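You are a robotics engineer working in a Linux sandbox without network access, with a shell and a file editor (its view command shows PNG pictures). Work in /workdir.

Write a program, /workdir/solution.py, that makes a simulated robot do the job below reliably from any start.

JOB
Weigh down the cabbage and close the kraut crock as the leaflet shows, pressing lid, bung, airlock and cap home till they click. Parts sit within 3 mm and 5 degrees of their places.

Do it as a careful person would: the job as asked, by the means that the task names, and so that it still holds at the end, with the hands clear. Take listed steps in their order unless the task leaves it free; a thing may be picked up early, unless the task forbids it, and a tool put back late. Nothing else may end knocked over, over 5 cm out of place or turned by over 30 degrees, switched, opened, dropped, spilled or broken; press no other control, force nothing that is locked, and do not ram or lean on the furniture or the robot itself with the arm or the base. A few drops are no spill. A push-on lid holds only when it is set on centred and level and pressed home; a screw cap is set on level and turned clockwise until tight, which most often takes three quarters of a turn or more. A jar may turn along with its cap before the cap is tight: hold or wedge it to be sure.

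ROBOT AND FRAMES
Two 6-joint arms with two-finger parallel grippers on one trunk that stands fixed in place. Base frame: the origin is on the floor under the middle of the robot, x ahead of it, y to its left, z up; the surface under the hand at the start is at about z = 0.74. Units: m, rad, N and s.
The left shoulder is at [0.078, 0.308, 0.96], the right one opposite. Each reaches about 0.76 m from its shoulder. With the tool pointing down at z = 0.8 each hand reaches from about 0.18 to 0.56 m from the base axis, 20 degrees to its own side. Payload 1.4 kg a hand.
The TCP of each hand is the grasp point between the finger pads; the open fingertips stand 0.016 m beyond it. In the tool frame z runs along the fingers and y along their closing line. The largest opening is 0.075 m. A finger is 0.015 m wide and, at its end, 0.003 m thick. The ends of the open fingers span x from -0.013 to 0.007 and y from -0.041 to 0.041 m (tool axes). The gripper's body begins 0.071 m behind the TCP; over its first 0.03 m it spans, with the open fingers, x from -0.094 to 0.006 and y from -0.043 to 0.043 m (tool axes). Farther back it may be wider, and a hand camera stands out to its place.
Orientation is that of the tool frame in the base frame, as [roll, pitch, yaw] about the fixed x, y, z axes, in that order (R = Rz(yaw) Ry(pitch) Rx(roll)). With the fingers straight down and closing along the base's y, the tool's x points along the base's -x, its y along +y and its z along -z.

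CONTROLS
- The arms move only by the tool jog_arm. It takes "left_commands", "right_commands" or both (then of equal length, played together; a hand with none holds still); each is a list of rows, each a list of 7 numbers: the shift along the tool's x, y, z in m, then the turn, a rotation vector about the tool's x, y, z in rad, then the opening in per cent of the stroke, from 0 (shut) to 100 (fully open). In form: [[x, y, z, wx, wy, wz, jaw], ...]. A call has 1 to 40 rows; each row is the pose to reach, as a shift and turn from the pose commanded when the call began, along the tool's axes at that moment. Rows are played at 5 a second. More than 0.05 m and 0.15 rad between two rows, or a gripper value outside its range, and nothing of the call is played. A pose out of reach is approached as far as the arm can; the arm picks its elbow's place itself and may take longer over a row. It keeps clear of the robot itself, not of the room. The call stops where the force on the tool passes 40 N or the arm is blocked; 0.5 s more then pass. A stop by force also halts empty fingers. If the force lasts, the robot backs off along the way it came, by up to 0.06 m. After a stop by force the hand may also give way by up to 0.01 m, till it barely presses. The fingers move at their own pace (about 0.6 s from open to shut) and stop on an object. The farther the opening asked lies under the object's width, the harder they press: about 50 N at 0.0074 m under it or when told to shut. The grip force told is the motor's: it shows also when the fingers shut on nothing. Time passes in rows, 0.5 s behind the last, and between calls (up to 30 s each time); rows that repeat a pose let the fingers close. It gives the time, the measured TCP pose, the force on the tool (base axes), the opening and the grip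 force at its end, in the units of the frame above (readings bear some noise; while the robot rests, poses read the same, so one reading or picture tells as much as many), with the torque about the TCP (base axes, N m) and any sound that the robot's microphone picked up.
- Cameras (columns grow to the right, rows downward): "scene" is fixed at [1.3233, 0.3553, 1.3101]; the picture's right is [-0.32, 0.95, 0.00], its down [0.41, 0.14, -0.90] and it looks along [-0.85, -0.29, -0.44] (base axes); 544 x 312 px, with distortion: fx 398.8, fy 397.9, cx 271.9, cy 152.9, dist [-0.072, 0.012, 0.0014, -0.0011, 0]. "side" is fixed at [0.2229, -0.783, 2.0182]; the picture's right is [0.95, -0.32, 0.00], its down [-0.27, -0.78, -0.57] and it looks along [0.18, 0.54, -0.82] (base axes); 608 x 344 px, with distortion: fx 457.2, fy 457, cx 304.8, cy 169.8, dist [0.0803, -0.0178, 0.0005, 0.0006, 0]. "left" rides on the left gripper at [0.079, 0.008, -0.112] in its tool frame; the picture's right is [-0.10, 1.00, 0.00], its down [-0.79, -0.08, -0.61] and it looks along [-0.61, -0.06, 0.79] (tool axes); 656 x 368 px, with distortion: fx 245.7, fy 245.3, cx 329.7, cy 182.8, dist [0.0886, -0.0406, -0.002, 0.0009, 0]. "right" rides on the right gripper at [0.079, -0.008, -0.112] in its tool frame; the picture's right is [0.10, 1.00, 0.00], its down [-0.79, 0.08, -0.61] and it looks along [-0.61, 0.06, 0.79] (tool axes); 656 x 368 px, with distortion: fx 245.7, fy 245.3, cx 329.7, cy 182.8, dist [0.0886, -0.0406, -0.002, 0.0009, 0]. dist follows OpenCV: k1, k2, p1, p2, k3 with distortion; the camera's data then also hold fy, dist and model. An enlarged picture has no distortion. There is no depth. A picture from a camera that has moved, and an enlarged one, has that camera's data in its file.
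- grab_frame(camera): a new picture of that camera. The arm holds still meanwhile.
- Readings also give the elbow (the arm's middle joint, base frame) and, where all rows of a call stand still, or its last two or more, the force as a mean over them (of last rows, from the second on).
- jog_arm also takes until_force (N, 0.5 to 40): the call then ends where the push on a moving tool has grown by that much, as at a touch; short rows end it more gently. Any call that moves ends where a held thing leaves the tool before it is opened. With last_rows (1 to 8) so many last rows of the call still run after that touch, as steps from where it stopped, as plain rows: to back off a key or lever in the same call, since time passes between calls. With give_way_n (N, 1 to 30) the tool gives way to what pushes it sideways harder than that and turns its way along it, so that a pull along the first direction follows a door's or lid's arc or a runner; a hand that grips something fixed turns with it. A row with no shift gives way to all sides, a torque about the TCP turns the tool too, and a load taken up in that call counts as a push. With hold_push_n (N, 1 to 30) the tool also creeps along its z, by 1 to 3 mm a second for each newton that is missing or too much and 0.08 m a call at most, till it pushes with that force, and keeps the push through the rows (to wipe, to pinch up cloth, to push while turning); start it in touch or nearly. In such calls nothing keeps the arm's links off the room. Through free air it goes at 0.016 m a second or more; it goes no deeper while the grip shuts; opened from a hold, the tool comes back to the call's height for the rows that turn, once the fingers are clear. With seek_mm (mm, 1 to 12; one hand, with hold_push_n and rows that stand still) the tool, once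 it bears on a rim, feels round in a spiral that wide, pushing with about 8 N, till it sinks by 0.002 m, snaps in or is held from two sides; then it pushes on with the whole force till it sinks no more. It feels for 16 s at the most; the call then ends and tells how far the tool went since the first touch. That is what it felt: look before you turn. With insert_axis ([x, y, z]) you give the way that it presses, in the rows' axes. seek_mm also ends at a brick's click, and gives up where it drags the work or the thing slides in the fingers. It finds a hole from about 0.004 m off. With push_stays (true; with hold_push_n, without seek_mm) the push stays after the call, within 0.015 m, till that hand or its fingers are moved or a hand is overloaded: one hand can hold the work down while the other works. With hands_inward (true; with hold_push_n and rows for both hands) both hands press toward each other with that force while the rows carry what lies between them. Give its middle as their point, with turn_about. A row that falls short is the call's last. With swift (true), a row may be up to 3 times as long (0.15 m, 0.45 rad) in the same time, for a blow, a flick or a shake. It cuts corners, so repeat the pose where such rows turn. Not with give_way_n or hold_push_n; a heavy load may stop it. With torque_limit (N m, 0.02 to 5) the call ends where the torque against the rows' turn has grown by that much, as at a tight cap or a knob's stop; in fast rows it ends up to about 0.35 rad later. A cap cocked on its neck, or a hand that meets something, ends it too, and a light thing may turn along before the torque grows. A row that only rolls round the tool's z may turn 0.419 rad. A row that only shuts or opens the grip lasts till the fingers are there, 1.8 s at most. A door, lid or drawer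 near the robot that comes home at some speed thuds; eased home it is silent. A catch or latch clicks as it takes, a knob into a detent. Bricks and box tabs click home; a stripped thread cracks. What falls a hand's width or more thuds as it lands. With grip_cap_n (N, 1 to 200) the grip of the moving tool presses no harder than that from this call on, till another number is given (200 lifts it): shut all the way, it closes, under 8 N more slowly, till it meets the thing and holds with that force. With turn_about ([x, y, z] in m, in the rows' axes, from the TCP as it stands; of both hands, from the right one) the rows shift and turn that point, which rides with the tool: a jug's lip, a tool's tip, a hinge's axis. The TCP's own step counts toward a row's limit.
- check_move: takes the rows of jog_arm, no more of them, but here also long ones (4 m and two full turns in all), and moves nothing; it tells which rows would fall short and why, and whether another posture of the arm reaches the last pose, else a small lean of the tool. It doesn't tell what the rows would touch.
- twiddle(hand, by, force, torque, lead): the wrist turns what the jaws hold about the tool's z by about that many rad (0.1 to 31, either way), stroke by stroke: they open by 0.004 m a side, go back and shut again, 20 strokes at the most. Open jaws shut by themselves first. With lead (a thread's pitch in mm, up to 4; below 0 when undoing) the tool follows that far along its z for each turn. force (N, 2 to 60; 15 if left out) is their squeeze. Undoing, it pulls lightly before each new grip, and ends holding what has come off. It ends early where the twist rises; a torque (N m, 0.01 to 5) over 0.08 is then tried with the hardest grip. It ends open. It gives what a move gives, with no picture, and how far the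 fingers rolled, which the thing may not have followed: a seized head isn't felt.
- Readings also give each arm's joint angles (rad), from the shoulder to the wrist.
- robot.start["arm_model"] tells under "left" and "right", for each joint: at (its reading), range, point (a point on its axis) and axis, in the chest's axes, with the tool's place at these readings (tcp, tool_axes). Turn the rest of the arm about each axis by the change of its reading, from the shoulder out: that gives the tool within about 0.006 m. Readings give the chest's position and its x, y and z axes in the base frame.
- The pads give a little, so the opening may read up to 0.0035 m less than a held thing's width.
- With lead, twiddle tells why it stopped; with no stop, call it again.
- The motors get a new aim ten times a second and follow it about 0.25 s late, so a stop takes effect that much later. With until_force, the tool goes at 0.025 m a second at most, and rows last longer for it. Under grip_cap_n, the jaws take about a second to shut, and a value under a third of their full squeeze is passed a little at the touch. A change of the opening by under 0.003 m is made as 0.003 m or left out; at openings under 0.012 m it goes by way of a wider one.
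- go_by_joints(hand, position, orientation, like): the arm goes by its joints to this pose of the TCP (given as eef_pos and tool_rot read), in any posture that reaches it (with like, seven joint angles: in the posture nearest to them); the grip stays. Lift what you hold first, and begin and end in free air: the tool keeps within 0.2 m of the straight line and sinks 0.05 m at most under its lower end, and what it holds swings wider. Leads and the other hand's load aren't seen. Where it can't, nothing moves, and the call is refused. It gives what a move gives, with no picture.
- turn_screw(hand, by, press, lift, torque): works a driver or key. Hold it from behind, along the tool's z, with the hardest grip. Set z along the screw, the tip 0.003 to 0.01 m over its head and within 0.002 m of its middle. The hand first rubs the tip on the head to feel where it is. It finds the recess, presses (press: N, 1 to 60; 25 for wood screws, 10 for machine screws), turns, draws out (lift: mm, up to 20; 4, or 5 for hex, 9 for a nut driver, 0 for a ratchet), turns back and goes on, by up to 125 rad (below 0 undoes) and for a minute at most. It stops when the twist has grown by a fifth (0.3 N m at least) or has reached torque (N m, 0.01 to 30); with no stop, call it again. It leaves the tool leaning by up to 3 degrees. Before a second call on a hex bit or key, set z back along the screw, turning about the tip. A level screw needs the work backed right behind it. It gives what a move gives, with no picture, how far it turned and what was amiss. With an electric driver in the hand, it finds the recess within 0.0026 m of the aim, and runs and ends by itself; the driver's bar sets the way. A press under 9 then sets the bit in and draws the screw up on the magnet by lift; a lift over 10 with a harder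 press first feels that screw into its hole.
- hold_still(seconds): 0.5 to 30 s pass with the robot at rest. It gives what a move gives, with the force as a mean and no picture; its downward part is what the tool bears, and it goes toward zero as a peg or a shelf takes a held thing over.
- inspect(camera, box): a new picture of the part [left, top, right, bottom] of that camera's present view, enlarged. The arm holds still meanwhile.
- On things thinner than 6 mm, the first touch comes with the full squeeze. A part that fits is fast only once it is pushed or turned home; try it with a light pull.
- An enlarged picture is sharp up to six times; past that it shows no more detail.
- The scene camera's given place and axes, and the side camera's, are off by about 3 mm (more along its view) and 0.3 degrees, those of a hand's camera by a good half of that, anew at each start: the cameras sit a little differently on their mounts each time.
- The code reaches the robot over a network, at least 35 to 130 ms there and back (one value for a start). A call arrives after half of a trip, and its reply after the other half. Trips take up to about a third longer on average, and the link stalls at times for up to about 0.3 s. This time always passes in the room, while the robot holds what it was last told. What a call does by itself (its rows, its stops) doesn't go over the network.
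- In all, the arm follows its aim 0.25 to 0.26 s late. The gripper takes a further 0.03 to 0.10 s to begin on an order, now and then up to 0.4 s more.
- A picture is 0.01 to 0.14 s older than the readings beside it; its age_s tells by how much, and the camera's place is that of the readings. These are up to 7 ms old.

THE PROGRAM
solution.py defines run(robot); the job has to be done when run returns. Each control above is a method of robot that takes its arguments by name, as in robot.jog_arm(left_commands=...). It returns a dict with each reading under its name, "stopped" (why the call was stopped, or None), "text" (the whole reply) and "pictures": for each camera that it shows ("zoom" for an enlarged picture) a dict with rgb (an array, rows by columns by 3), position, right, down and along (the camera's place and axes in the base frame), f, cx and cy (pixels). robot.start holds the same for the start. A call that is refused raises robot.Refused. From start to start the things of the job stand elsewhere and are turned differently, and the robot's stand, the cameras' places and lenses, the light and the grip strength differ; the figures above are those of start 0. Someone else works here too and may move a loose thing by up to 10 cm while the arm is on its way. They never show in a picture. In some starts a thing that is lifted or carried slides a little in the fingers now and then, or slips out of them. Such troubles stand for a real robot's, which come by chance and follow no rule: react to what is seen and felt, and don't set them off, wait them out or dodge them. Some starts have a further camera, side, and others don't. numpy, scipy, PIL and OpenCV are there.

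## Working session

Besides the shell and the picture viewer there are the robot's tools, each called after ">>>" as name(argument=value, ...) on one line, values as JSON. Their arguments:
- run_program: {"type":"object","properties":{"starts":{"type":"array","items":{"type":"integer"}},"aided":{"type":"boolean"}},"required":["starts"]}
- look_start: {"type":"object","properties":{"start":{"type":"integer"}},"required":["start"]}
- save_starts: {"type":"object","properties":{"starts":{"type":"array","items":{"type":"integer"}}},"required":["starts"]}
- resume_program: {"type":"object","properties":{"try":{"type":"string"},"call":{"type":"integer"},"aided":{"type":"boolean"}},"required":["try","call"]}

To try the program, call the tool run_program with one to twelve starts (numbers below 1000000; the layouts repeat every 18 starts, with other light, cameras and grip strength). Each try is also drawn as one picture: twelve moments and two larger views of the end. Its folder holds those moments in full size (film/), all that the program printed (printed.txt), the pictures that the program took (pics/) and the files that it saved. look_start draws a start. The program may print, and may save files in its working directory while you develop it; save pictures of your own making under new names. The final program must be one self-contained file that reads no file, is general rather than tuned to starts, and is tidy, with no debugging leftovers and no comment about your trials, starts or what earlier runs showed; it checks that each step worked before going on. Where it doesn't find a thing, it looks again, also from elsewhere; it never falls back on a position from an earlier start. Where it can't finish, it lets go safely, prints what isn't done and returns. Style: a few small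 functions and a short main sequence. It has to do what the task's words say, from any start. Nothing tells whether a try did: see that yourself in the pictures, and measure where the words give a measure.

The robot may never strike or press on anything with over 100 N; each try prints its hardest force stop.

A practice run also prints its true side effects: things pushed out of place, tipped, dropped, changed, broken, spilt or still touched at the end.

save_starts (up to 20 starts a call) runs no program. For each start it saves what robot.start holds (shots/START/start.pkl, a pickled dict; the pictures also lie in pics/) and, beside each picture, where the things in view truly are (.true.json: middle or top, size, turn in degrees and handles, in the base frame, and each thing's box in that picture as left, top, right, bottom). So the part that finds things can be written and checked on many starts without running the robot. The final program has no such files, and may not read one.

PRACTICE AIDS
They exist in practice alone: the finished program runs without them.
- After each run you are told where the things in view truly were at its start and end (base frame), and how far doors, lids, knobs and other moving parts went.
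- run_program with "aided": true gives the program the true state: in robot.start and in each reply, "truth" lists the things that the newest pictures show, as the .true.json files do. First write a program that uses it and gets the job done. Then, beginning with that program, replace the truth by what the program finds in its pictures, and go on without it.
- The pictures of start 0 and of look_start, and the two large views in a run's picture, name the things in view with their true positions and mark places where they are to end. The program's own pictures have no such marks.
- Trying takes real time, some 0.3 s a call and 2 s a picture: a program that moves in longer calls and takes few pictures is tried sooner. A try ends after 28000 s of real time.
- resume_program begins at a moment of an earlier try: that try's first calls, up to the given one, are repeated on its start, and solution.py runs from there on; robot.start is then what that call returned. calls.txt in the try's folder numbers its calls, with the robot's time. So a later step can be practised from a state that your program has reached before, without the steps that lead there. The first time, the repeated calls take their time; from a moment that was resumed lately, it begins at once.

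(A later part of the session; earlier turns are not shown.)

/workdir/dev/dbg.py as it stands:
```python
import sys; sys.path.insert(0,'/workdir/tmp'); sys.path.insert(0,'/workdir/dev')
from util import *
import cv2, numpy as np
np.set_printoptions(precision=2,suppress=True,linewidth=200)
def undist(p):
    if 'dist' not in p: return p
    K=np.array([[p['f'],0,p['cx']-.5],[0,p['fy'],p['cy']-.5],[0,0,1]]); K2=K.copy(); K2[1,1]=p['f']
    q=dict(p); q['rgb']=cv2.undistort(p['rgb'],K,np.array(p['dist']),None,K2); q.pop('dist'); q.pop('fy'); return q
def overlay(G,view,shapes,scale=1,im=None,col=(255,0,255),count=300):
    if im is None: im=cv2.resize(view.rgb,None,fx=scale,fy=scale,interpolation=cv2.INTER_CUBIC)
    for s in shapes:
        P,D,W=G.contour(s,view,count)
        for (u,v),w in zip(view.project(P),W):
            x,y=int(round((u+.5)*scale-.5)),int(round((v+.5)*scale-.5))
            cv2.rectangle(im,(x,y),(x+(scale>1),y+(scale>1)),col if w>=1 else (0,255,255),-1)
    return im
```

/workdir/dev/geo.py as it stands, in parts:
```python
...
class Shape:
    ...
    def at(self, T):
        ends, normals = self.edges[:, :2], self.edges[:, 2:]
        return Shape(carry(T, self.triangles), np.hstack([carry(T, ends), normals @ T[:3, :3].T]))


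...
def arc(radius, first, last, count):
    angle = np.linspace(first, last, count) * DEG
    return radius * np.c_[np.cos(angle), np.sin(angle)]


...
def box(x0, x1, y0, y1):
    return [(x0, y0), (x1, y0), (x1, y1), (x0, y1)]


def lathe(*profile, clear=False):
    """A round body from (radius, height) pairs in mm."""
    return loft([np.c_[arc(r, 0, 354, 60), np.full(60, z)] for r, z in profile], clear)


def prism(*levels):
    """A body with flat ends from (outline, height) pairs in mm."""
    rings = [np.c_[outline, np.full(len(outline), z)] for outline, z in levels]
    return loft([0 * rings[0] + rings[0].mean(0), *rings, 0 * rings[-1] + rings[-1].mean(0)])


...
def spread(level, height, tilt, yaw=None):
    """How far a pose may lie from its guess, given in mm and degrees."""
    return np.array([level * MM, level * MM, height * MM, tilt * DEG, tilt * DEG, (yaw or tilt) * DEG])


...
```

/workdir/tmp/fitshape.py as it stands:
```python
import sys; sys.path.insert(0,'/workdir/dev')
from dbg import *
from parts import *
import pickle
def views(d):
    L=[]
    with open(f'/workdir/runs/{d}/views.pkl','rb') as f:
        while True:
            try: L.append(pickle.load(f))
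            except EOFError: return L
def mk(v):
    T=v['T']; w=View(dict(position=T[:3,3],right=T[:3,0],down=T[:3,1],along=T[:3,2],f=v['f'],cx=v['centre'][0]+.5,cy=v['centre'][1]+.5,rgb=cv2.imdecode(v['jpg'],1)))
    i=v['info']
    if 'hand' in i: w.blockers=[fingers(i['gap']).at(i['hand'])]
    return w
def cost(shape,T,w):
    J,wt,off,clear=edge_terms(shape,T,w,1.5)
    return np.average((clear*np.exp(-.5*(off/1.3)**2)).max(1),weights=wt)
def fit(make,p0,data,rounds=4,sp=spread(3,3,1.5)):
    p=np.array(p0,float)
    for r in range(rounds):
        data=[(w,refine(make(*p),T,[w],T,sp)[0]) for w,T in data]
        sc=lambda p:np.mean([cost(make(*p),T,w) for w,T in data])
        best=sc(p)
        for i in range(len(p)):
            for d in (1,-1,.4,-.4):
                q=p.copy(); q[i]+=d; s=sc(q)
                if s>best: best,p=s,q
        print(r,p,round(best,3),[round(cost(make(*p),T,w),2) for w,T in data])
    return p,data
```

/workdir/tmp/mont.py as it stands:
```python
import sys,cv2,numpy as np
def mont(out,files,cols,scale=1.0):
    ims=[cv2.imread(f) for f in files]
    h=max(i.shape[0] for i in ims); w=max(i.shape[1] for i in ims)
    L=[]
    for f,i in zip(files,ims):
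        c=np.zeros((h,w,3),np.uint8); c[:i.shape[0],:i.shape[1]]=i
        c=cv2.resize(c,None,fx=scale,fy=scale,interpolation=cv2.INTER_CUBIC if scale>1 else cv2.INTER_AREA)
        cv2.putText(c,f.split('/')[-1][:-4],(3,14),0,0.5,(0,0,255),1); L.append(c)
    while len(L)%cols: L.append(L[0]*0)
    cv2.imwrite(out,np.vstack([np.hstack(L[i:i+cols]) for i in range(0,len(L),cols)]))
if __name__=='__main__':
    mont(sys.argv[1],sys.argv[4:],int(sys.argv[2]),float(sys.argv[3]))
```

View /workdir/tmp/m.png

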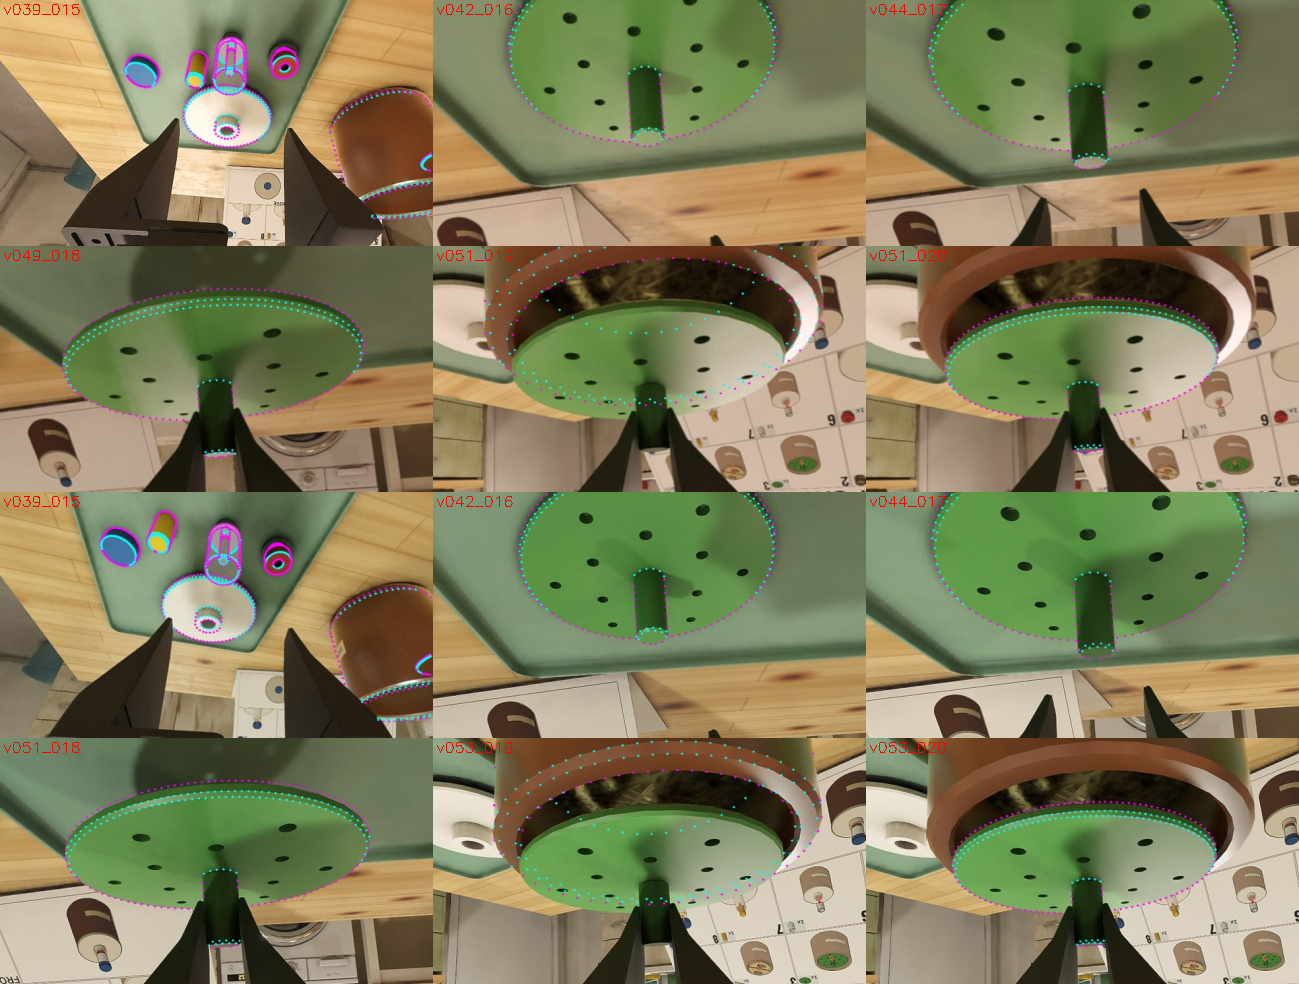

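```bash
cd /workdir && sed -n 21,48p runs/022_start36/log.txt | cut -c1-160; grep -E '^\[(14[2-9]|15[0-9])\]' runs/022_start43/log.txt | cut -c1-160; cd runs; python3 ../tmp/mont.py ../tmp/m.png 3 0.66 $(ls 022_start36/v0[67]*.jpg | head -3) 022_start43/v086*.jpg 022_start43/v103*_0??.jpg 022_start43/v137* 022_start43/v142* 022_start43/v156*
```

```text
[53]  miss [ 0.2 -0.4  0.3] [ 0.1  0.1 -0. ]
[53] checkpoint aligned plate
[54]  lower 56.0 [-0.1 -0.2  1.2]
[55]  lower 52.0 [ 0.4  1.3 -0.7]
[56]  lower 48.0 [-0.3  0.3 -0.4]
[57]  lower 44.0 [-0.1  0.7 -1.4]
[58]  lower 40.0 [0.4 0.2 1.9]
[59]  lower 36.0 [-0.5 -0.7 -0.5]
[60]  lower 32.0 [0.3 0.1 0.7]
[61]  lower 28.0 [-0.6  0.1 -0.1]
[62]  lower 24.0 [ 0.6 -0.   0.1]
[63]  lower 20.0 [-0.  -0.7 -1.2]
[64]  lower 16.0 [-0.6 -0.6 -1. ]
[65]  lower 12.0 [1.1 0.2 0.4]
[66]  lower 8.0 [0.6 0.1 1.2]
[67]  lower 4.0 [-0.7  0.5 -0.7]
[68]  socket left [-0.7 -1.8  0.3] [-0.1 -0.1 -0. ] 0.748
[68]  part [0. 0. 0.] [0. 0. 0.] 0.000
[68] TROUBLE the plate is not where it should be
[71] checkpoint recovering
[75]  socket left [-0.4 -0.2 -0.4] [-0.1 -0.1 -0. ] 0.792
[75]  part [ 0.1 -0.3  0.1] [-0.  -0.1  0. ] 0.616
[75]  miss [-1.2 -0.2  7. ] [0.1 0.  0.3]
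[76]  settle 0 [ 0.4 -0.1 -0.1]
[77]  socket left [0.3 0.8 0.2] [-0.1 -0.1 -0. ] 0.772
[77]  part [ 0.  -0.2  0.1] [-0.  -0.  -0.1] 0.611
[77]  miss [ 0.7 -0.9 -0.2] [-0.1 -0.2  0. ]
[77] checkpoint aligned plate
[142]  socket left [-0.2  0.4  0.5] [-0.   0.1 -0. ] 0.789
[142]  part [ 0.1 -0.7  0.3] [-0.1 -0.  -0.1] 0.677
[142]  miss [-0.   1.  -0.6] [ 0.1 -0.2  0. ]
[142] checkpoint aligned stone
[143]  lower 52.0 [-0.7  0.6 -0.6]
[144]  lower 48.0 [1.  0.5 0.6]
[145]  lower 44.0 [0.1 0.1 0.3]
[146]  lower 40.0 [0.2 0.5 0.2]
[147]  lower 36.0 [-0.1 -0.7  0.1]
[148]  lower 32.0 [-0.9 -0.3  0.1]
[149]  lower 28.0 [ 0.  -0.3  0.2]
[150]  lower 24.0 [0.  0.6 0.2]
[151]  lower 20.0 [-0.1 -0.3 -0.6]
[152]  lower 16.0 [0.3 0.7 1.3]
[153]  lower 12.0 [-0.2  0.1  2.7]
[154]  lower 8.0 [-1.4 -2.  -1. ]
[155]  lower 4.0 [-1.3 -2.7  0.5]
[156]  socket left [-0.7  2.1 -0.9] [ 0.2  0.2 -0. ] 0.786
[156]  part [ 0.3  6.4 10.5] [11.6  0.5 -0.5] 0.692
[156]  miss [ 0.2 -1.6 14. ] [-10.7  -0.4  -0.4]
```

View /workdir/tmp/m.png

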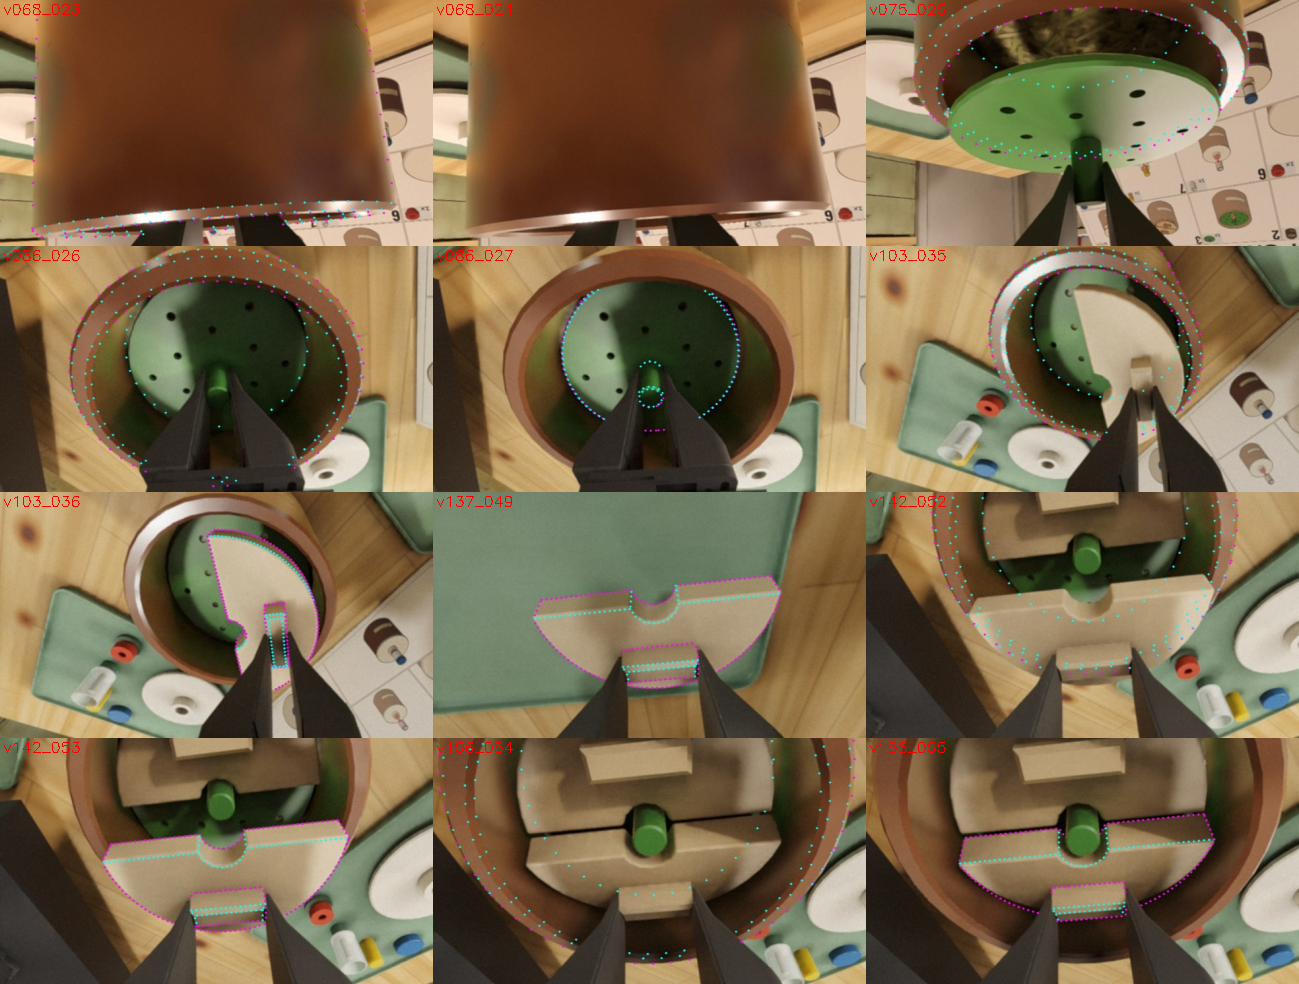

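```bash
cd /workdir/tmp; cat > f3.py <<'EOF'
from fitshape import *
import geo
def get(d,name,calls): return [(mk(v),v['info']['T']) for v in views(d) if v['info'].get('name')==name and v['call'] in calls]
def out(data,shape,k0):
    for i,(w,T) in enumerate(data): cv2.imwrite(f'/workdir/tmp/o{k0+i}.png',overlay(geo,w,[shape.at(T)],scale=2,count=200)[...,::-1])
def plate(r0,z0,r,z1,r2,z2,rk,zc,rc): return lathe((0,0),(r0,0),(r,z0),(r,z1),(r2,z2),(rk,z2),(rk,zc),(rc,36),(0,36))
d=get('022_start36','plate',(42,44,49,51))+get('022_start50','plate',(44,51,53))+get('022_start43','plate',(62,67,69))
p,d=fit(plate,[62,1,63,3,62,4,8,35,7],d,6,spread(5,5,2)); out([d[2],d[5]],plate(*p),0)
def stone(r,y0,rn,h,c,hx,y1,y2,hc):
    def hm(r,y0,rn): a,b=np.degrees(np.arcsin([y0/r,y0/rn])); return np.vstack([arc(r,a,180-a,31),arc(rn,180-b,b,7)])
    return prism((hm(r,y0,rn),0),(hm(r,y0,rn),h-c),(hm(r-c,y0+c,rn+c),h))+prism((box(-hx,hx,y1,y2),h),(box(-hx,hx,y1,y2),34-hc),(box(-hx+hc,hx-hc,y1+hc,y2-hc),34))
d=get('022_start43','stone',(94,96,101,129,131,137,140))+get('016_start1','stone',(73,78,101,107,118,125))
p,d=fit(stone,[61,2,12,18,0.5,20,27,39,2],d,6,spread(5,5,2)); out([d[5],d[8]],stone(*p),2)
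EOF
python3 f3.py | sed 's/np.float64//g' && python3 mont.py m.png 2 0.7 o0.png o1.png o2.png o3.png
```

```text
0 [62.  1. 63.  3. 62.  4.  8. 34.  7.] 0.806 [(0.77), (0.77), (0.8), (0.84), (0.84), (0.86), (0.86), (0.73), (0.77), (0.82)]
1 [62.  1. 63.  3. 62.  4.  8. 34.  7.] 0.806 [(0.77), (0.78), (0.8), (0.84), (0.84), (0.86), (0.86), (0.73), (0.78), (0.81)]
2 [62.  1. 63.  3. 62.  4.  8. 34.  7.] 0.805 [(0.76), (0.78), (0.8), (0.84), (0.84), (0.86), (0.86), (0.73), (0.78), (0.81)]
3 [62.   1.  63.   3.  62.   4.   8.  33.6  7. ] 0.805 [(0.77), (0.77), (0.8), (0.84), (0.83), (0.86), (0.86), (0.73), (0.78), (0.81)]
4 [62.  1. 63.  3. 62.  4.  8. 34.  7.] 0.806 [(0.77), (0.78), (0.8), (0.84), (0.84), (0.86), (0.86), (0.73), (0.78), (0.81)]
5 [62.  1. 63.  3. 62.  4.  8. 34.  7.] 0.806 [(0.77), (0.78), (0.8), (0.84), (0.84), (0.86), (0.86), (0.73), (0.78), (0.81)]
0 [61.   2.  12.  18.   0.5 20.  27.  39.4  2. ] 0.705 [(0.8), (0.77), (0.74), (0.69), (0.69), (0.69), (0.69), (0.64), (0.6), (0.79), (0.77), (0.67), (0.63)]
1 [61.   2.  12.  18.   0.5 20.  27.4 39.4  2. ] 0.712 [(0.8), (0.78), (0.75), (0.72), (0.69), (0.68), (0.71), (0.65), (0.61), (0.8), (0.78), (0.67), (0.62)]
2 [61.   2.  12.  18.   0.5 20.  27.4 39.8  2. ] 0.723 [(0.81), (0.79), (0.76), (0.71), (0.7), (0.7), (0.72), (0.67), (0.63), (0.8), (0.79), (0.68), (0.64)]
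3 [61.   2.  12.  18.   0.5 20.  27.4 39.8  2. ] 0.727 [(0.82), (0.79), (0.76), (0.72), (0.7), (0.7), (0.73), (0.67), (0.63), (0.81), (0.79), (0.69), (0.64)]
4 [61.   2.  12.  18.   0.5 20.  27.4 39.8  2. ] 0.728 [(0.82), (0.79), (0.77), (0.72), (0.7), (0.7), (0.73), (0.67), (0.63), (0.82), (0.79), (0.69), (0.64)]
5 [61.   2.  12.  18.   0.5 20.  27.4 39.8  2. ] 0.728 [(0.82), (0.79), (0.77), (0.72), (0.7), (0.7), (0.73), (0.67), (0.63), (0.82), (0.79), (0.69), (0.64)]
```

View /workdir/tmp/m.png

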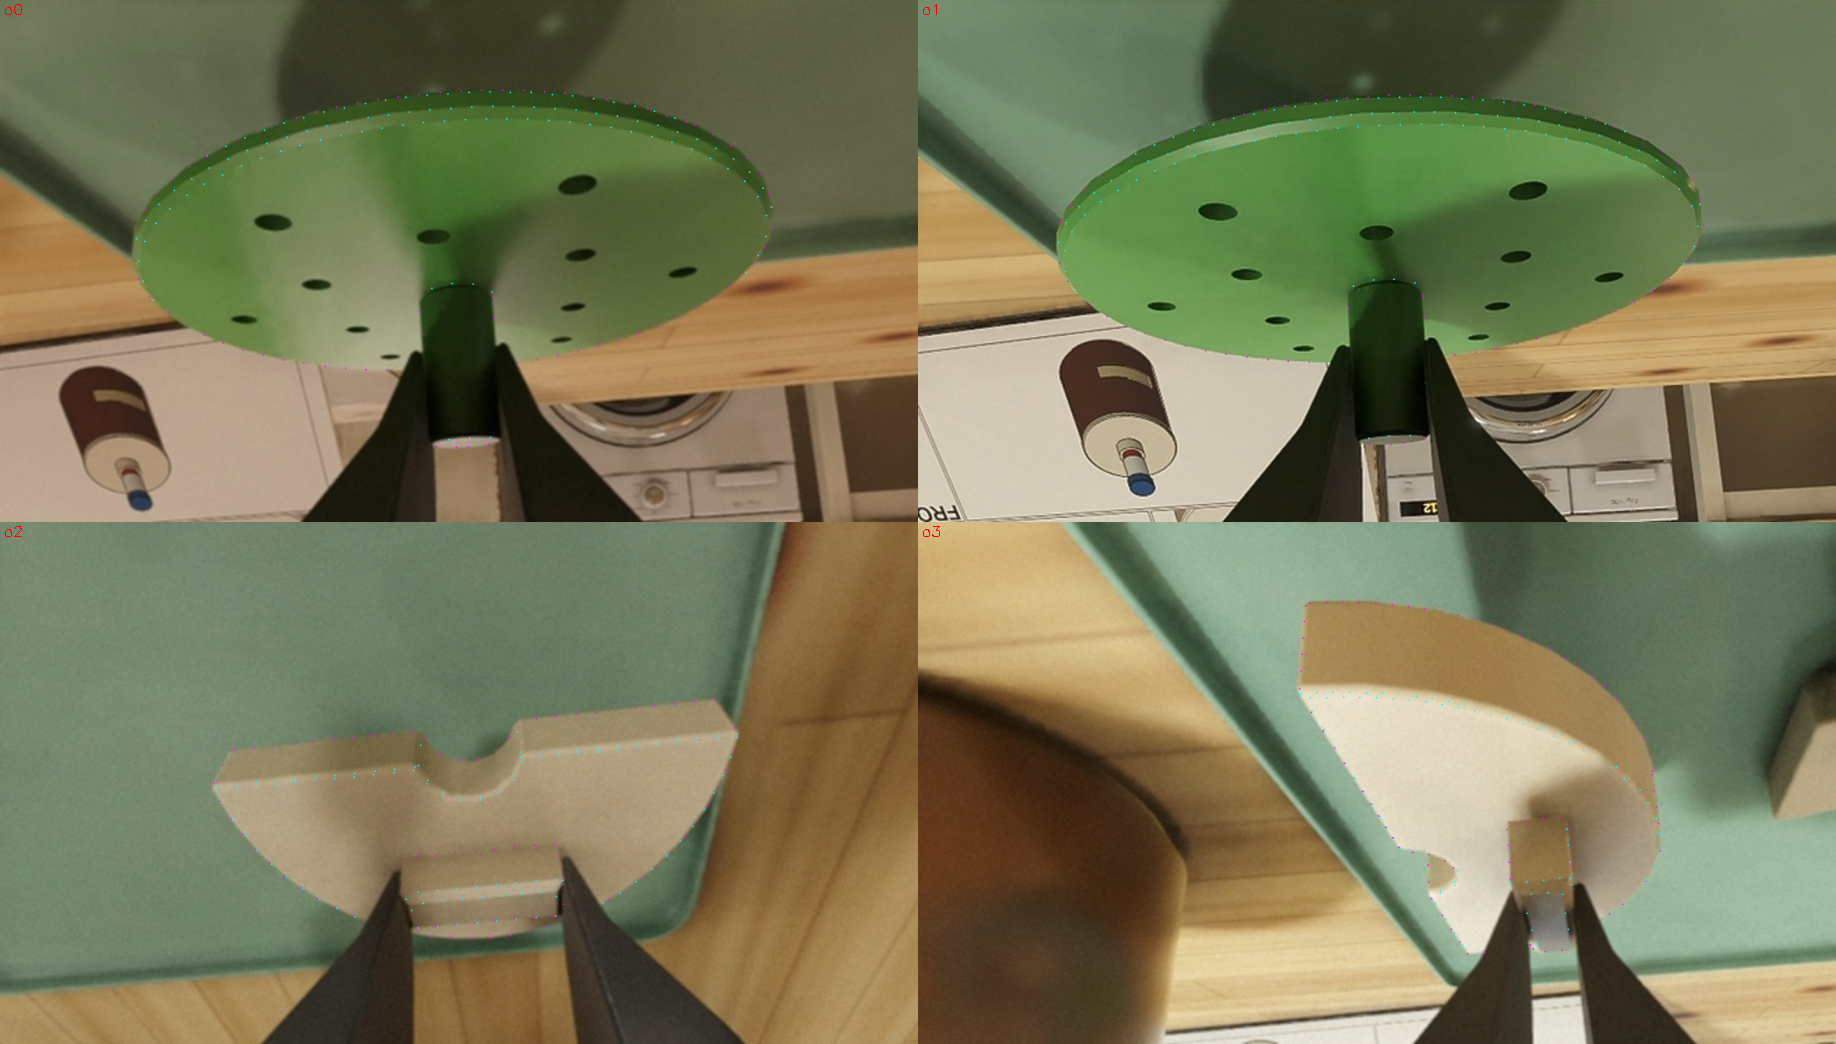

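```bash
cd /workdir && wc -l dev/*.py dev/head.txt build.py && cat build.py && cat dev/head.txt && cat dev/geo.py dev/parts.py
```

```text
  161 dev/arm.py
  123 dev/calib.py
   16 dev/dbg.py
   48 dev/devlog.py
   40 dev/find.py
  284 dev/geo.py
  276 dev/job.py
   52 dev/kin.py
   75 dev/parts.py
   63 dev/plan.py
   17 dev/truth.py
    6 dev/head.txt
   44 build.py
 1205 total
"""python3 build.py dev|final|resume RUN CALL : joins dev/*.py into solution.py"""
import re, sys, ast
mode = sys.argv[1]
text = open('/workdir/dev/head.txt').read()
for name in 'geo parts find kin arm calib plan job'.split():
    s = open(f'/workdir/dev/{name}.py').read()
    s = re.sub(r'^from (geo|parts|find|kin|arm|calib|plan) import \*\n', '', s, flags=re.M)
    text += ('' if name == 'geo' else '\n\n') + s.lstrip('\n')
if mode == 'final':
    drop = set()
    for node in ast.walk(ast.parse(text)):
        if isinstance(node, ast.Expr) and isinstance(node.value, ast.Call) and getattr(node.value.func, 'id', '') in ('log', 'show', 'checkpoint', 'watch'):
            drop |= set(range(node.lineno, node.end_lineno + 1))
    text = ''.join(l for i, l in enumerate(text.splitlines(True), 1) if i not in drop and '#dev' not in l)
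    ast.parse(text)
    assert not re.search(r'(?<![\w.])(log|show|checkpoint|watch)\(', text.replace('log(red', '').replace('log(blue', ''))
else:
    text += '''

import sys, types, builtins, traceback
sys.path.insert(0, '/workdir/dev')
import devlog
builtins.GEO = types.SimpleNamespace(contour=contour)
job_run = run
def run(robot):
    robot = devlog.Counted(robot)
'''
    if mode == 'dev':
        text += '    job_run(robot)\n'
    else:
        d, call = sys.argv[2], sys.argv[3]
        text += f'''    import truth
    kit = make_kit()
    arms = devlog.restore(robot, kit, Arm, '/workdir/runs/{d}/cp_{call}.pkl', truth.start({int(d.split('start')[1])}))
    kit[0].fitted = True
    try:
        {sys.argv[4] if sys.argv[4:] else 'pass'}
        for part in kit[1:]:
            if not part.fitted: install(arms, part)
    except Trouble as e: print('stopped', e)
    for arm in arms: withdraw(arm)
'''
open('/workdir/solution.py', 'w').write(text)
print(len(text.splitlines()), 'lines')
"""Weigh down the cabbage and close the kraut crock.

In the leaflet's order: plate, two stones, lid, bung, airlock cup, bell, cap. Each part is found by
laying a model of its edges on the pictures, lined up with its place by the hands' cameras, and
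lowered. Lid, bung, cup and cap are pressed till they click.
"""
from copy import copy
from dataclasses import dataclass, replace
from functools import lru_cache
from itertools import product

import cv2
import numpy as np
from numpy.linalg import inv, norm
from scipy.optimize import least_squares
from scipy.spatial.transform import Rotation

MM, DEG = 1e-3, np.pi / 180
UP = np.array([0.0, 0.0, 1.0])
TABLE, TRAY = 0.74, 0.744


# ---------------------------------------------------------------- poses

def pose(position=(0, 0, 0), turn=np.eye(3)):
    """Make a 4x4 pose from a position and a rotation matrix or vector."""
    T = np.eye(4)
    T[:3, :3] = turn if np.ndim(turn) == 2 else Rotation.from_rotvec(turn).as_matrix()
    T[:3, 3] = position
    return T


def spin(axis, angle, position=(0, 0, 0)):
    """Make a pose that is turned about the x, y or z axis (0, 1, 2)."""
    T = pose(position)
    i, j = (axis + 1) % 3, (axis + 2) % 3
    T[i, i] = T[j, j] = np.cos(angle)
    T[j, i], T[i, j] = np.sin(angle), -np.sin(angle)
    return T


def carry(T, points):
    return np.asarray(points) @ T[:3, :3].T + T[:3, 3]


def raised(T, height):
    return pose(height * UP) @ T


def between(A, B, step, turn):
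    """Give poses from A to B, without A, that are at most a step (m) and a turn (rad) apart."""
    shift, axis = (B - A)[:3, 3], turn_of(inv(A) @ B)
    count = int(max(norm(shift) / step, norm(axis) / turn)) + 1
    return [pose(shift * k / count) @ A @ pose(turn=axis * k / count) for k in range(1, count + 1)]


def turn_of(T):
    return Rotation.from_matrix(T[:3, :3]).as_rotvec()


def bearing(v):
    return np.arctan2(v[1], v[0])


def lean(T):
    return np.arccos(min(T[2, 2], 1))


def upright(T):
    return spin(2, bearing(T[:3, 0]), T[:3, 3])


def apart(A, B):
    """The level distance between two poses."""
    return norm((A - B)[:2, 3])


def toward(angle, length=1.0):
    return length * np.array([np.cos(angle), np.sin(angle), 0])


def unit(v):
    return v / (norm(v, axis=-1, keepdims=True) + 1e-12)


# ---------------------------------------------------------------- shapes

class Shape:
    """A solid as triangles, and as edges with the normals of the two faces that meet there."""

    def __init__(self, triangles, edges):
        self.triangles, self.edges = triangles, edges

    def __add__(self, other):
        return Shape(np.vstack([self.triangles, other.triangles]), np.vstack([self.edges, other.edges]))

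    def at(self, T):
        ends, normals = self.edges[:, :2], self.edges[:, 2:]
        return Shape(carry(T, self.triangles), np.hstack([carry(T, ends), normals @ T[:3, :3].T]))


def loft(rings, clear=False):
    """Skin anticlockwise rings of points (mm), listed from the underside round to the top."""
    a = np.array(rings, float) * MM
    b = np.roll(a, -1, 1)
    normal = unit(np.cross(b[1:] - a[:-1], a[1:] - b[:-1]))
    triangles = np.vstack([np.stack([a[:-1], b[:-1], b[1:]], 2), np.stack([a[:-1], b[1:], a[1:]], 2)])
    edges = np.vstack([np.stack([a[1:-1], b[1:-1], normal[:-1], normal[1:]], 2),
                       np.stack([a[:-1], a[1:], np.roll(normal, 1, 1), normal], 2)])
    return Shape(triangles.reshape(-1, 3, 3)[:0 if clear else None], edges.reshape(-1, 4, 3))


def arc(radius, first, last, count):
    angle = np.linspace(first, last, count) * DEG
    return radius * np.c_[np.cos(angle), np.sin(angle)]


def around(T, radius, low, high):
    """Points on an upright cylinder (mm) round a pose."""
    ring = arc(radius, 0, 315, 8)
    return carry(T, np.vstack([np.c_[ring, np.full(8, z)] for z in (low, high)]) * MM)


def box(x0, x1, y0, y1):
    return [(x0, y0), (x1, y0), (x1, y1), (x0, y1)]


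def lathe(*profile, clear=False):
    """A round body from (radius, height) pairs in mm."""
    return loft([np.c_[arc(r, 0, 354, 60), np.full(60, z)] for r, z in profile], clear)


def prism(*levels):
    """A body with flat ends from (outline, height) pairs in mm."""
    rings = [np.c_[outline, np.full(len(outline), z)] for outline, z in levels]
    return loft([0 * rings[0] + rings[0].mean(0), *rings, 0 * rings[-1] + rings[-1].mean(0)])


def fingers(gap):
    """Both fingers in the tool's frame."""
    finger = prism((box(-59, 8, 2, 22), -57.6), (box(-33, 8, 0, 6), -14.6), (box(-5.5, 8, 0, 2.3), 13.4))
    other = Shape(finger.triangles[:, ::-1] * [1, -1, 1], finger.edges * [1, -1, 1])
    return finger.at(pose((0, gap / 2, 0))) + other.at(pose((0, -gap / 2, 0)))


# ---------------------------------------------------------------- seeing

class View:
    """A picture with its camera's pose, and the things that are known to stand in the way."""

    def __init__(self, picture, blockers=()):
        axes = np.c_[picture['right'], picture['down'], picture['along']]
        self.T = pose(picture['position'], Rotation.from_matrix(axes).as_matrix())
        self.f, self.centre = picture['f'], np.array([picture['cx'], picture['cy']]) - 0.5
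        self.rgb, self.size = picture['rgb'], np.array(picture['rgb'].shape[1::-1])
        self.blockers = list(blockers)
        self.smooth = cv2.GaussianBlur(self.rgb.astype(np.float32), (0, 0), 0.7) + 20
        tone = np.log(self.smooth)
        self.tint = tone[..., ::2] - tone[..., 1:2]
        dy, dx = np.gradient(tone, axis=(0, 1))
        tensor = np.dstack([(dx * dx - dy * dy).sum(2), (2 * dx * dy).sum(2), (dx * dx + dy * dy).sum(2)])
        tensor = cv2.GaussianBlur(tensor, (0, 0), 1.2)
        self.grain = cv2.GaussianBlur(tensor[..., :2] / (tensor[..., 2:] + 0.03 ** 2), (0, 0), 1)

    def project(self, points):
        return self.centre + self.f * carry(inv(self.T), points)[..., :2] / self.depth(points)[..., None]

    def depth(self, points):
        return np.maximum((points - self.T[:3, 3]) @ self.T[:3, 2], MM)

    def normals(self, points, directions):
        return unit(self.project(points + 1e-4 * directions) - self.project(points))[:, ::-1] * [1, -1]

    def shows(self, points, *shapes):
        """Tell which points lie in the picture and behind neither a blocker nor one of the shapes."""
        pixels = self.project(points)
        seen = np.all((pixels > 2) & (pixels < self.size - 3), -1)
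        for shape in (*shapes, *self.blockers):
            seen[seen] = ~hidden(points[seen], self.T[:3, 3], shape.triangles)
        return seen


def sample(image, pixels):
    if not len(pixels):
        return np.zeros((*pixels.shape[:-1], image.shape[2]))
    flat = pixels.reshape(len(pixels), -1, 2).astype(np.float32)
    values = cv2.remap(image, flat, None, cv2.INTER_LINEAR, borderMode=cv2.BORDER_REPLICATE)
    return values.reshape(*pixels.shape[:-1], -1)


def hidden(points, eye, triangles):
    """Tell which points lie behind one of the triangles."""
    a, b, c = (triangles - eye).transpose(1, 0, 2)
    volume = np.sum(a * np.cross(c, b), 1)
    a, b, c, volume = (x[volume > 1e-13] for x in (a, b, c, volume))
    rays = points - eye - 0.7 * MM * unit(points - eye)
    u, v, w = rays @ np.cross(b, a).T, rays @ np.cross(c, b).T, rays @ np.cross(a, c).T
    return np.any((u >= 0) & (v >= 0) & (w >= 0) & (u + v + w > volume), 1)


def contour(shape, view, count=500):
    """Give points, their normals in the picture and weights along the shape's visible edges."""
    start, end, left, right = shape.edges.transpose(1, 0, 2)
    facing = [np.sum(n * (view.T[:3, 3] - start), 1) > 0 for n in (left, right)]
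    outline = facing[0] != facing[1]
    keep = outline | (np.sum(left * right, 1) < 0.85) & (facing[0] | (len(shape.triangles) < len(start) / 2))
    start, step, weight = start[keep], (end - start)[keep], np.where(outline, 1.0, 0.5)[keep]
    ends = [np.clip(view.project(p), -50, view.size + 50) for p in (start, start + step)]
    marks = np.r_[0, np.cumsum(norm(ends[1] - ends[0], axis=1))]
    where = np.interp(np.arange(0.5, marks[-1], max(marks[-1] / count, 2)), marks, np.arange(len(marks)))
    i = where.astype(int)
    points = start[i] + (where - i)[:, None] * step[i]
    seen = view.shows(points, shape)
    return points[seen], view.normals(points[seen], unit(step[i][seen])), weight[i][seen]


def agreement(view, pixels, normals, weights):
    """Score sets of pixels by how well the picture has edges there that run the right way."""
    doubled = np.c_[normals[:, 0] ** 2 - normals[:, 1] ** 2, 2 * normals[:, 0] * normals[:, 1]]
    inside = np.all((pixels > 0) & (pixels < view.size), -1)
    return (np.sum(sample(view.grain, pixels) * doubled, -1) * inside) @ weights / weights.sum()


def edges_near(view, pixels, normals, reach):
    """Give the offset (px) and the clearness (0 to 1) of the picture's edges along each normal."""
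    across, along = np.arange(-reach - 2, reach + 3), np.array([-3, -1, 1, 3])
    colour = sample(view.smooth, pixels[:, None, None] + across[:, None, None] * normals[:, None, None]
                    + along[:, None] * normals[:, None, None, ::-1] * [1, -1])
    colour /= colour.mean((1, 2), keepdims=True)
    slope = norm((colour[:, 2:] - colour[:, :-2]).mean(2), axis=-1)
    strength = np.maximum(slope - norm(colour[:, 1:-1, 3] - colour[:, 1:-1, 0], axis=-1) / 3, 0)
    before, here, after = slope[:, :-2], slope[:, 1:-1], slope[:, 2:]
    peak = (here > before) & (here >= after)
    offset = across[2:-2] + 0.5 * peak * (after - before) / np.maximum(2 * here - before - after, 1e-6)
    return offset, peak * strength[:, 1:-1] ** 2 / (strength[:, 1:-1] ** 2 + 0.05 ** 2)


def edge_terms(shape, T, view, width):
    """Give, for points on the shape's edges, how they move with its pose, and the picture's edges near them."""
    points, normals, weights = contour(shape.at(T), view)
    pixels = view.project(points)
    slope = np.c_[view.f * normals, -np.sum(normals * (pixels - view.centre), 1)] @ view.T[:3, :3].T
    J = np.c_[slope, np.cross(points - T[:3, 3], slope)] / view.depth(points)[:, None]
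    return J, weights, *edges_near(view, pixels, normals, int(2.5 * width) + 2)


def refine(shape, T, views, guess, spread):
    """Move the pose till the shape's edges lie on those in the views. Give it, and the share of edges that match.

    The pose is drawn toward the guess by the spread: m along and rad about the base's axes."""
    quality = 0.0
    for width in (7, 5, 3.5, 2.5, 1.7, 1.2):
        J, weights, offset, clear = map(np.concatenate, zip(*[edge_terms(shape, T, view, width) for view in views]))
        if len(J) < 15:
            return T, 0.0
        moved, step = np.r_[(T - guess)[:3, 3], turn_of(T @ inv(guess))], np.zeros(6)
        for _ in range(10):
            vote = clear * np.exp(-0.5 * ((offset - (J @ step)[:, None]) / width) ** 2)
            total = vote.sum(1) + 1e-9
            w = weights * total / (total + 0.3) / (8 * width ** 2)
            step = np.linalg.solve(J.T @ (w[:, None] * J) + np.diag(spread ** -2),
                                   J.T @ (w * (vote * offset).sum(1) / total) - moved / spread ** 2)
        T = pose(T[:3, 3] + step[:3], pose(turn=step[3:])[:3, :3] @ T[:3, :3])
        quality = np.average(vote.max(1), weights=weights)
    return T, quality


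def spread(level, height, tilt, yaw=None):
    """How far a pose may lie from its guess, given in mm and degrees."""
    return np.array([level * MM, level * MM, height * MM, tilt * DEG, tilt * DEG, (yaw or tilt) * DEG])


def grid(reach, count):
    return np.dstack(np.meshgrid(*[np.linspace(-reach, reach, count)] * 2)).reshape(-1, 2)


def measure(shape, guess, view, spread, reach):
    """Slide the shape over the picture by up to reach (m) and refine the likeliest places. Give the best."""
    points, normals, weights = contour(shape.at(guess), view, 250)
    if len(points) < 15:
        return guess, 0.0
    scale = view.f / np.median(view.depth(points))
    shifts = grid(reach, min(int(reach * scale / 1.5) + 2, 70))
    score = agreement(view, view.project(points) + scale * shifts[:, None], normals, weights)
    fits = []
    for _ in range(3):
        best = shifts[np.argmax(score)]
        fits.append(refine(shape, pose(view.T[:3, :2] @ best) @ guess, [view], guess, spread))
        score[norm(shifts - best, axis=1) * scale < 7] = -1
    return max(fits, key=lambda fit: fit[1])
from geo import *


# ---------------------------------------------------------------- the kit

@dataclass(eq=False)
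class Part:
    """One part of the kit. Measures are in mm, from the middle of the part's foot."""
    name: str
    shape: Shape
    tint: tuple           # log(red / green) and log(blue / green)
    columns: list         # inner radius, outer radius and height of the room that it takes
    width: float = 0      # between the fingers
    tips: float = 0       # height of the fingertips when it is gripped
    mouth: float = 0      # height in the crock at which it starts to enter its place
    seat: float = 0       # height in the crock at which it is home
    socket: Shape = None  # what it is lined up with, in the crock's frame
    clicks: bool = False
    handle: float = 0     # how far to the side of its middle it is gripped
    pose: object = None
    fitted: bool = False

    @property
    def radius(self):
        return self.columns[0][1]

    @property
    def top(self):
        return self.shape.edges[:, 0, 2].max() / MM

    @property
    def fall(self):
        """How far above its seat the fingers have to let go, if its place is too narrow for them."""
        return max(self.mouth + 3 - self.tips - self.seat, 0) if self.name == 'bell' else 0

    @property
    def solid(self):
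        return self.shape.at(self.pose)


def make_kit():
    """The crock and its parts, in the leaflet's order."""
    half_moon = np.vstack([arc(61, 1.9, 178.1, 31), arc(12, 170.4, 9.6, 7)])
    stone = (prism((half_moon, 0), (half_moon, 18))
             + prism((box(-20, 20, 27, 39), 18), (box(-20, 20, 27, 39), 32), (box(-18, 18, 29, 37), 34)))
    crock = lathe((0, 0), (68, 0), (76, 12), (76, 158), (74, 160), (68, 160), (66, 158), (66, 105), (0, 105))
    plate = lathe((0, 0), (63, 0), (63, 3), (62, 4), (8, 4), (8, 35), (7, 36), (0, 36))
    lid = lathe((0, 0), (65, 0), (65, 9), (78, 9), (78, 14), (76, 16), (21, 16), (21, 36), (12, 36), (12, 0))
    bung = lathe((0, 0), (10, 0), (11.5, 3), (11.5, 14), (16, 14), (16, 28), (6.2, 28), (6.2, 0))
    glass = lathe((0, 0), (3.9, 0), (5, 3), (5, 22), (18, 22), (18, 78), (16, 78), (16, 25), (5, 25), clear=True)
    cup = glass + lathe((0, 25), (5, 25), (5, 61), (4.2, 62), (0, 62))
    bell = lathe((0, 0), (11.5, 0), (11.5, 45), (10, 47), (0, 47))
    cap = lathe((0, 0), (21.5, 0), (21.5, 13.5), (20.3, 15.5), (0, 15.5))
    boss, hole = lid.at(pose(0.151 * UP)), bung.at(pose(0.173 * UP))
    airlock = hole + glass.at(pose(0.179 * UP))
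    return [Part('crock', crock, (0.35, -0.42), [(66, 76, 160)], fitted=True),
            Part('plate', plate, (-0.33, -0.57), [(0, 63, 4), (0, 8, 36)], 16, 12, 160, 105, crock),
            Part('stone', stone, (0.11, -0.24), [(0, 61, 16)], 12, 22, 160, 109, crock, handle=33),
            Part('stone', stone, (0.11, -0.24), [(0, 61, 16)], 12, 22, 160, 109, crock, handle=33),
            Part('lid', lid, (0.02, -0.06), [(0, 78, 14), (0, 21, 36)], 42, 19, 160, 151, crock, clicks=True),
            Part('bung', bung, (0.6, -0.24), [(0, 16, 28)], 32, 17, 187, 173, boss, clicks=True),
            Part('cup', cup, (0.0, -0.1), [(0, 18, 78)], 36, 34, 201, 179, hole, clicks=True),
            Part('bell', bell, (0.1, -0.9), [(0, 11.5, 47)], 23, 35, 257, 204, airlock),
            Part('cap', cap, (-0.37, 0.2), [(0, 21.5, 15.5)], 43, 4, 257, 246, airlock, clicks=True)]


def clearance(points, parts, floor=TRAY):
    """The distance from the points to the floor or to the nearest of the parts."""
    least = points[:, 2].min() - floor
    for part in parts:
        x, y, z = carry(inv(part.pose), points).T / MM
        radius = np.hypot(x, y)
        for inner, outer, top in part.columns:
            least = min(least, np.max([inner - radius, radius - outer, z - top], 0).min() * MM)
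    return least
```

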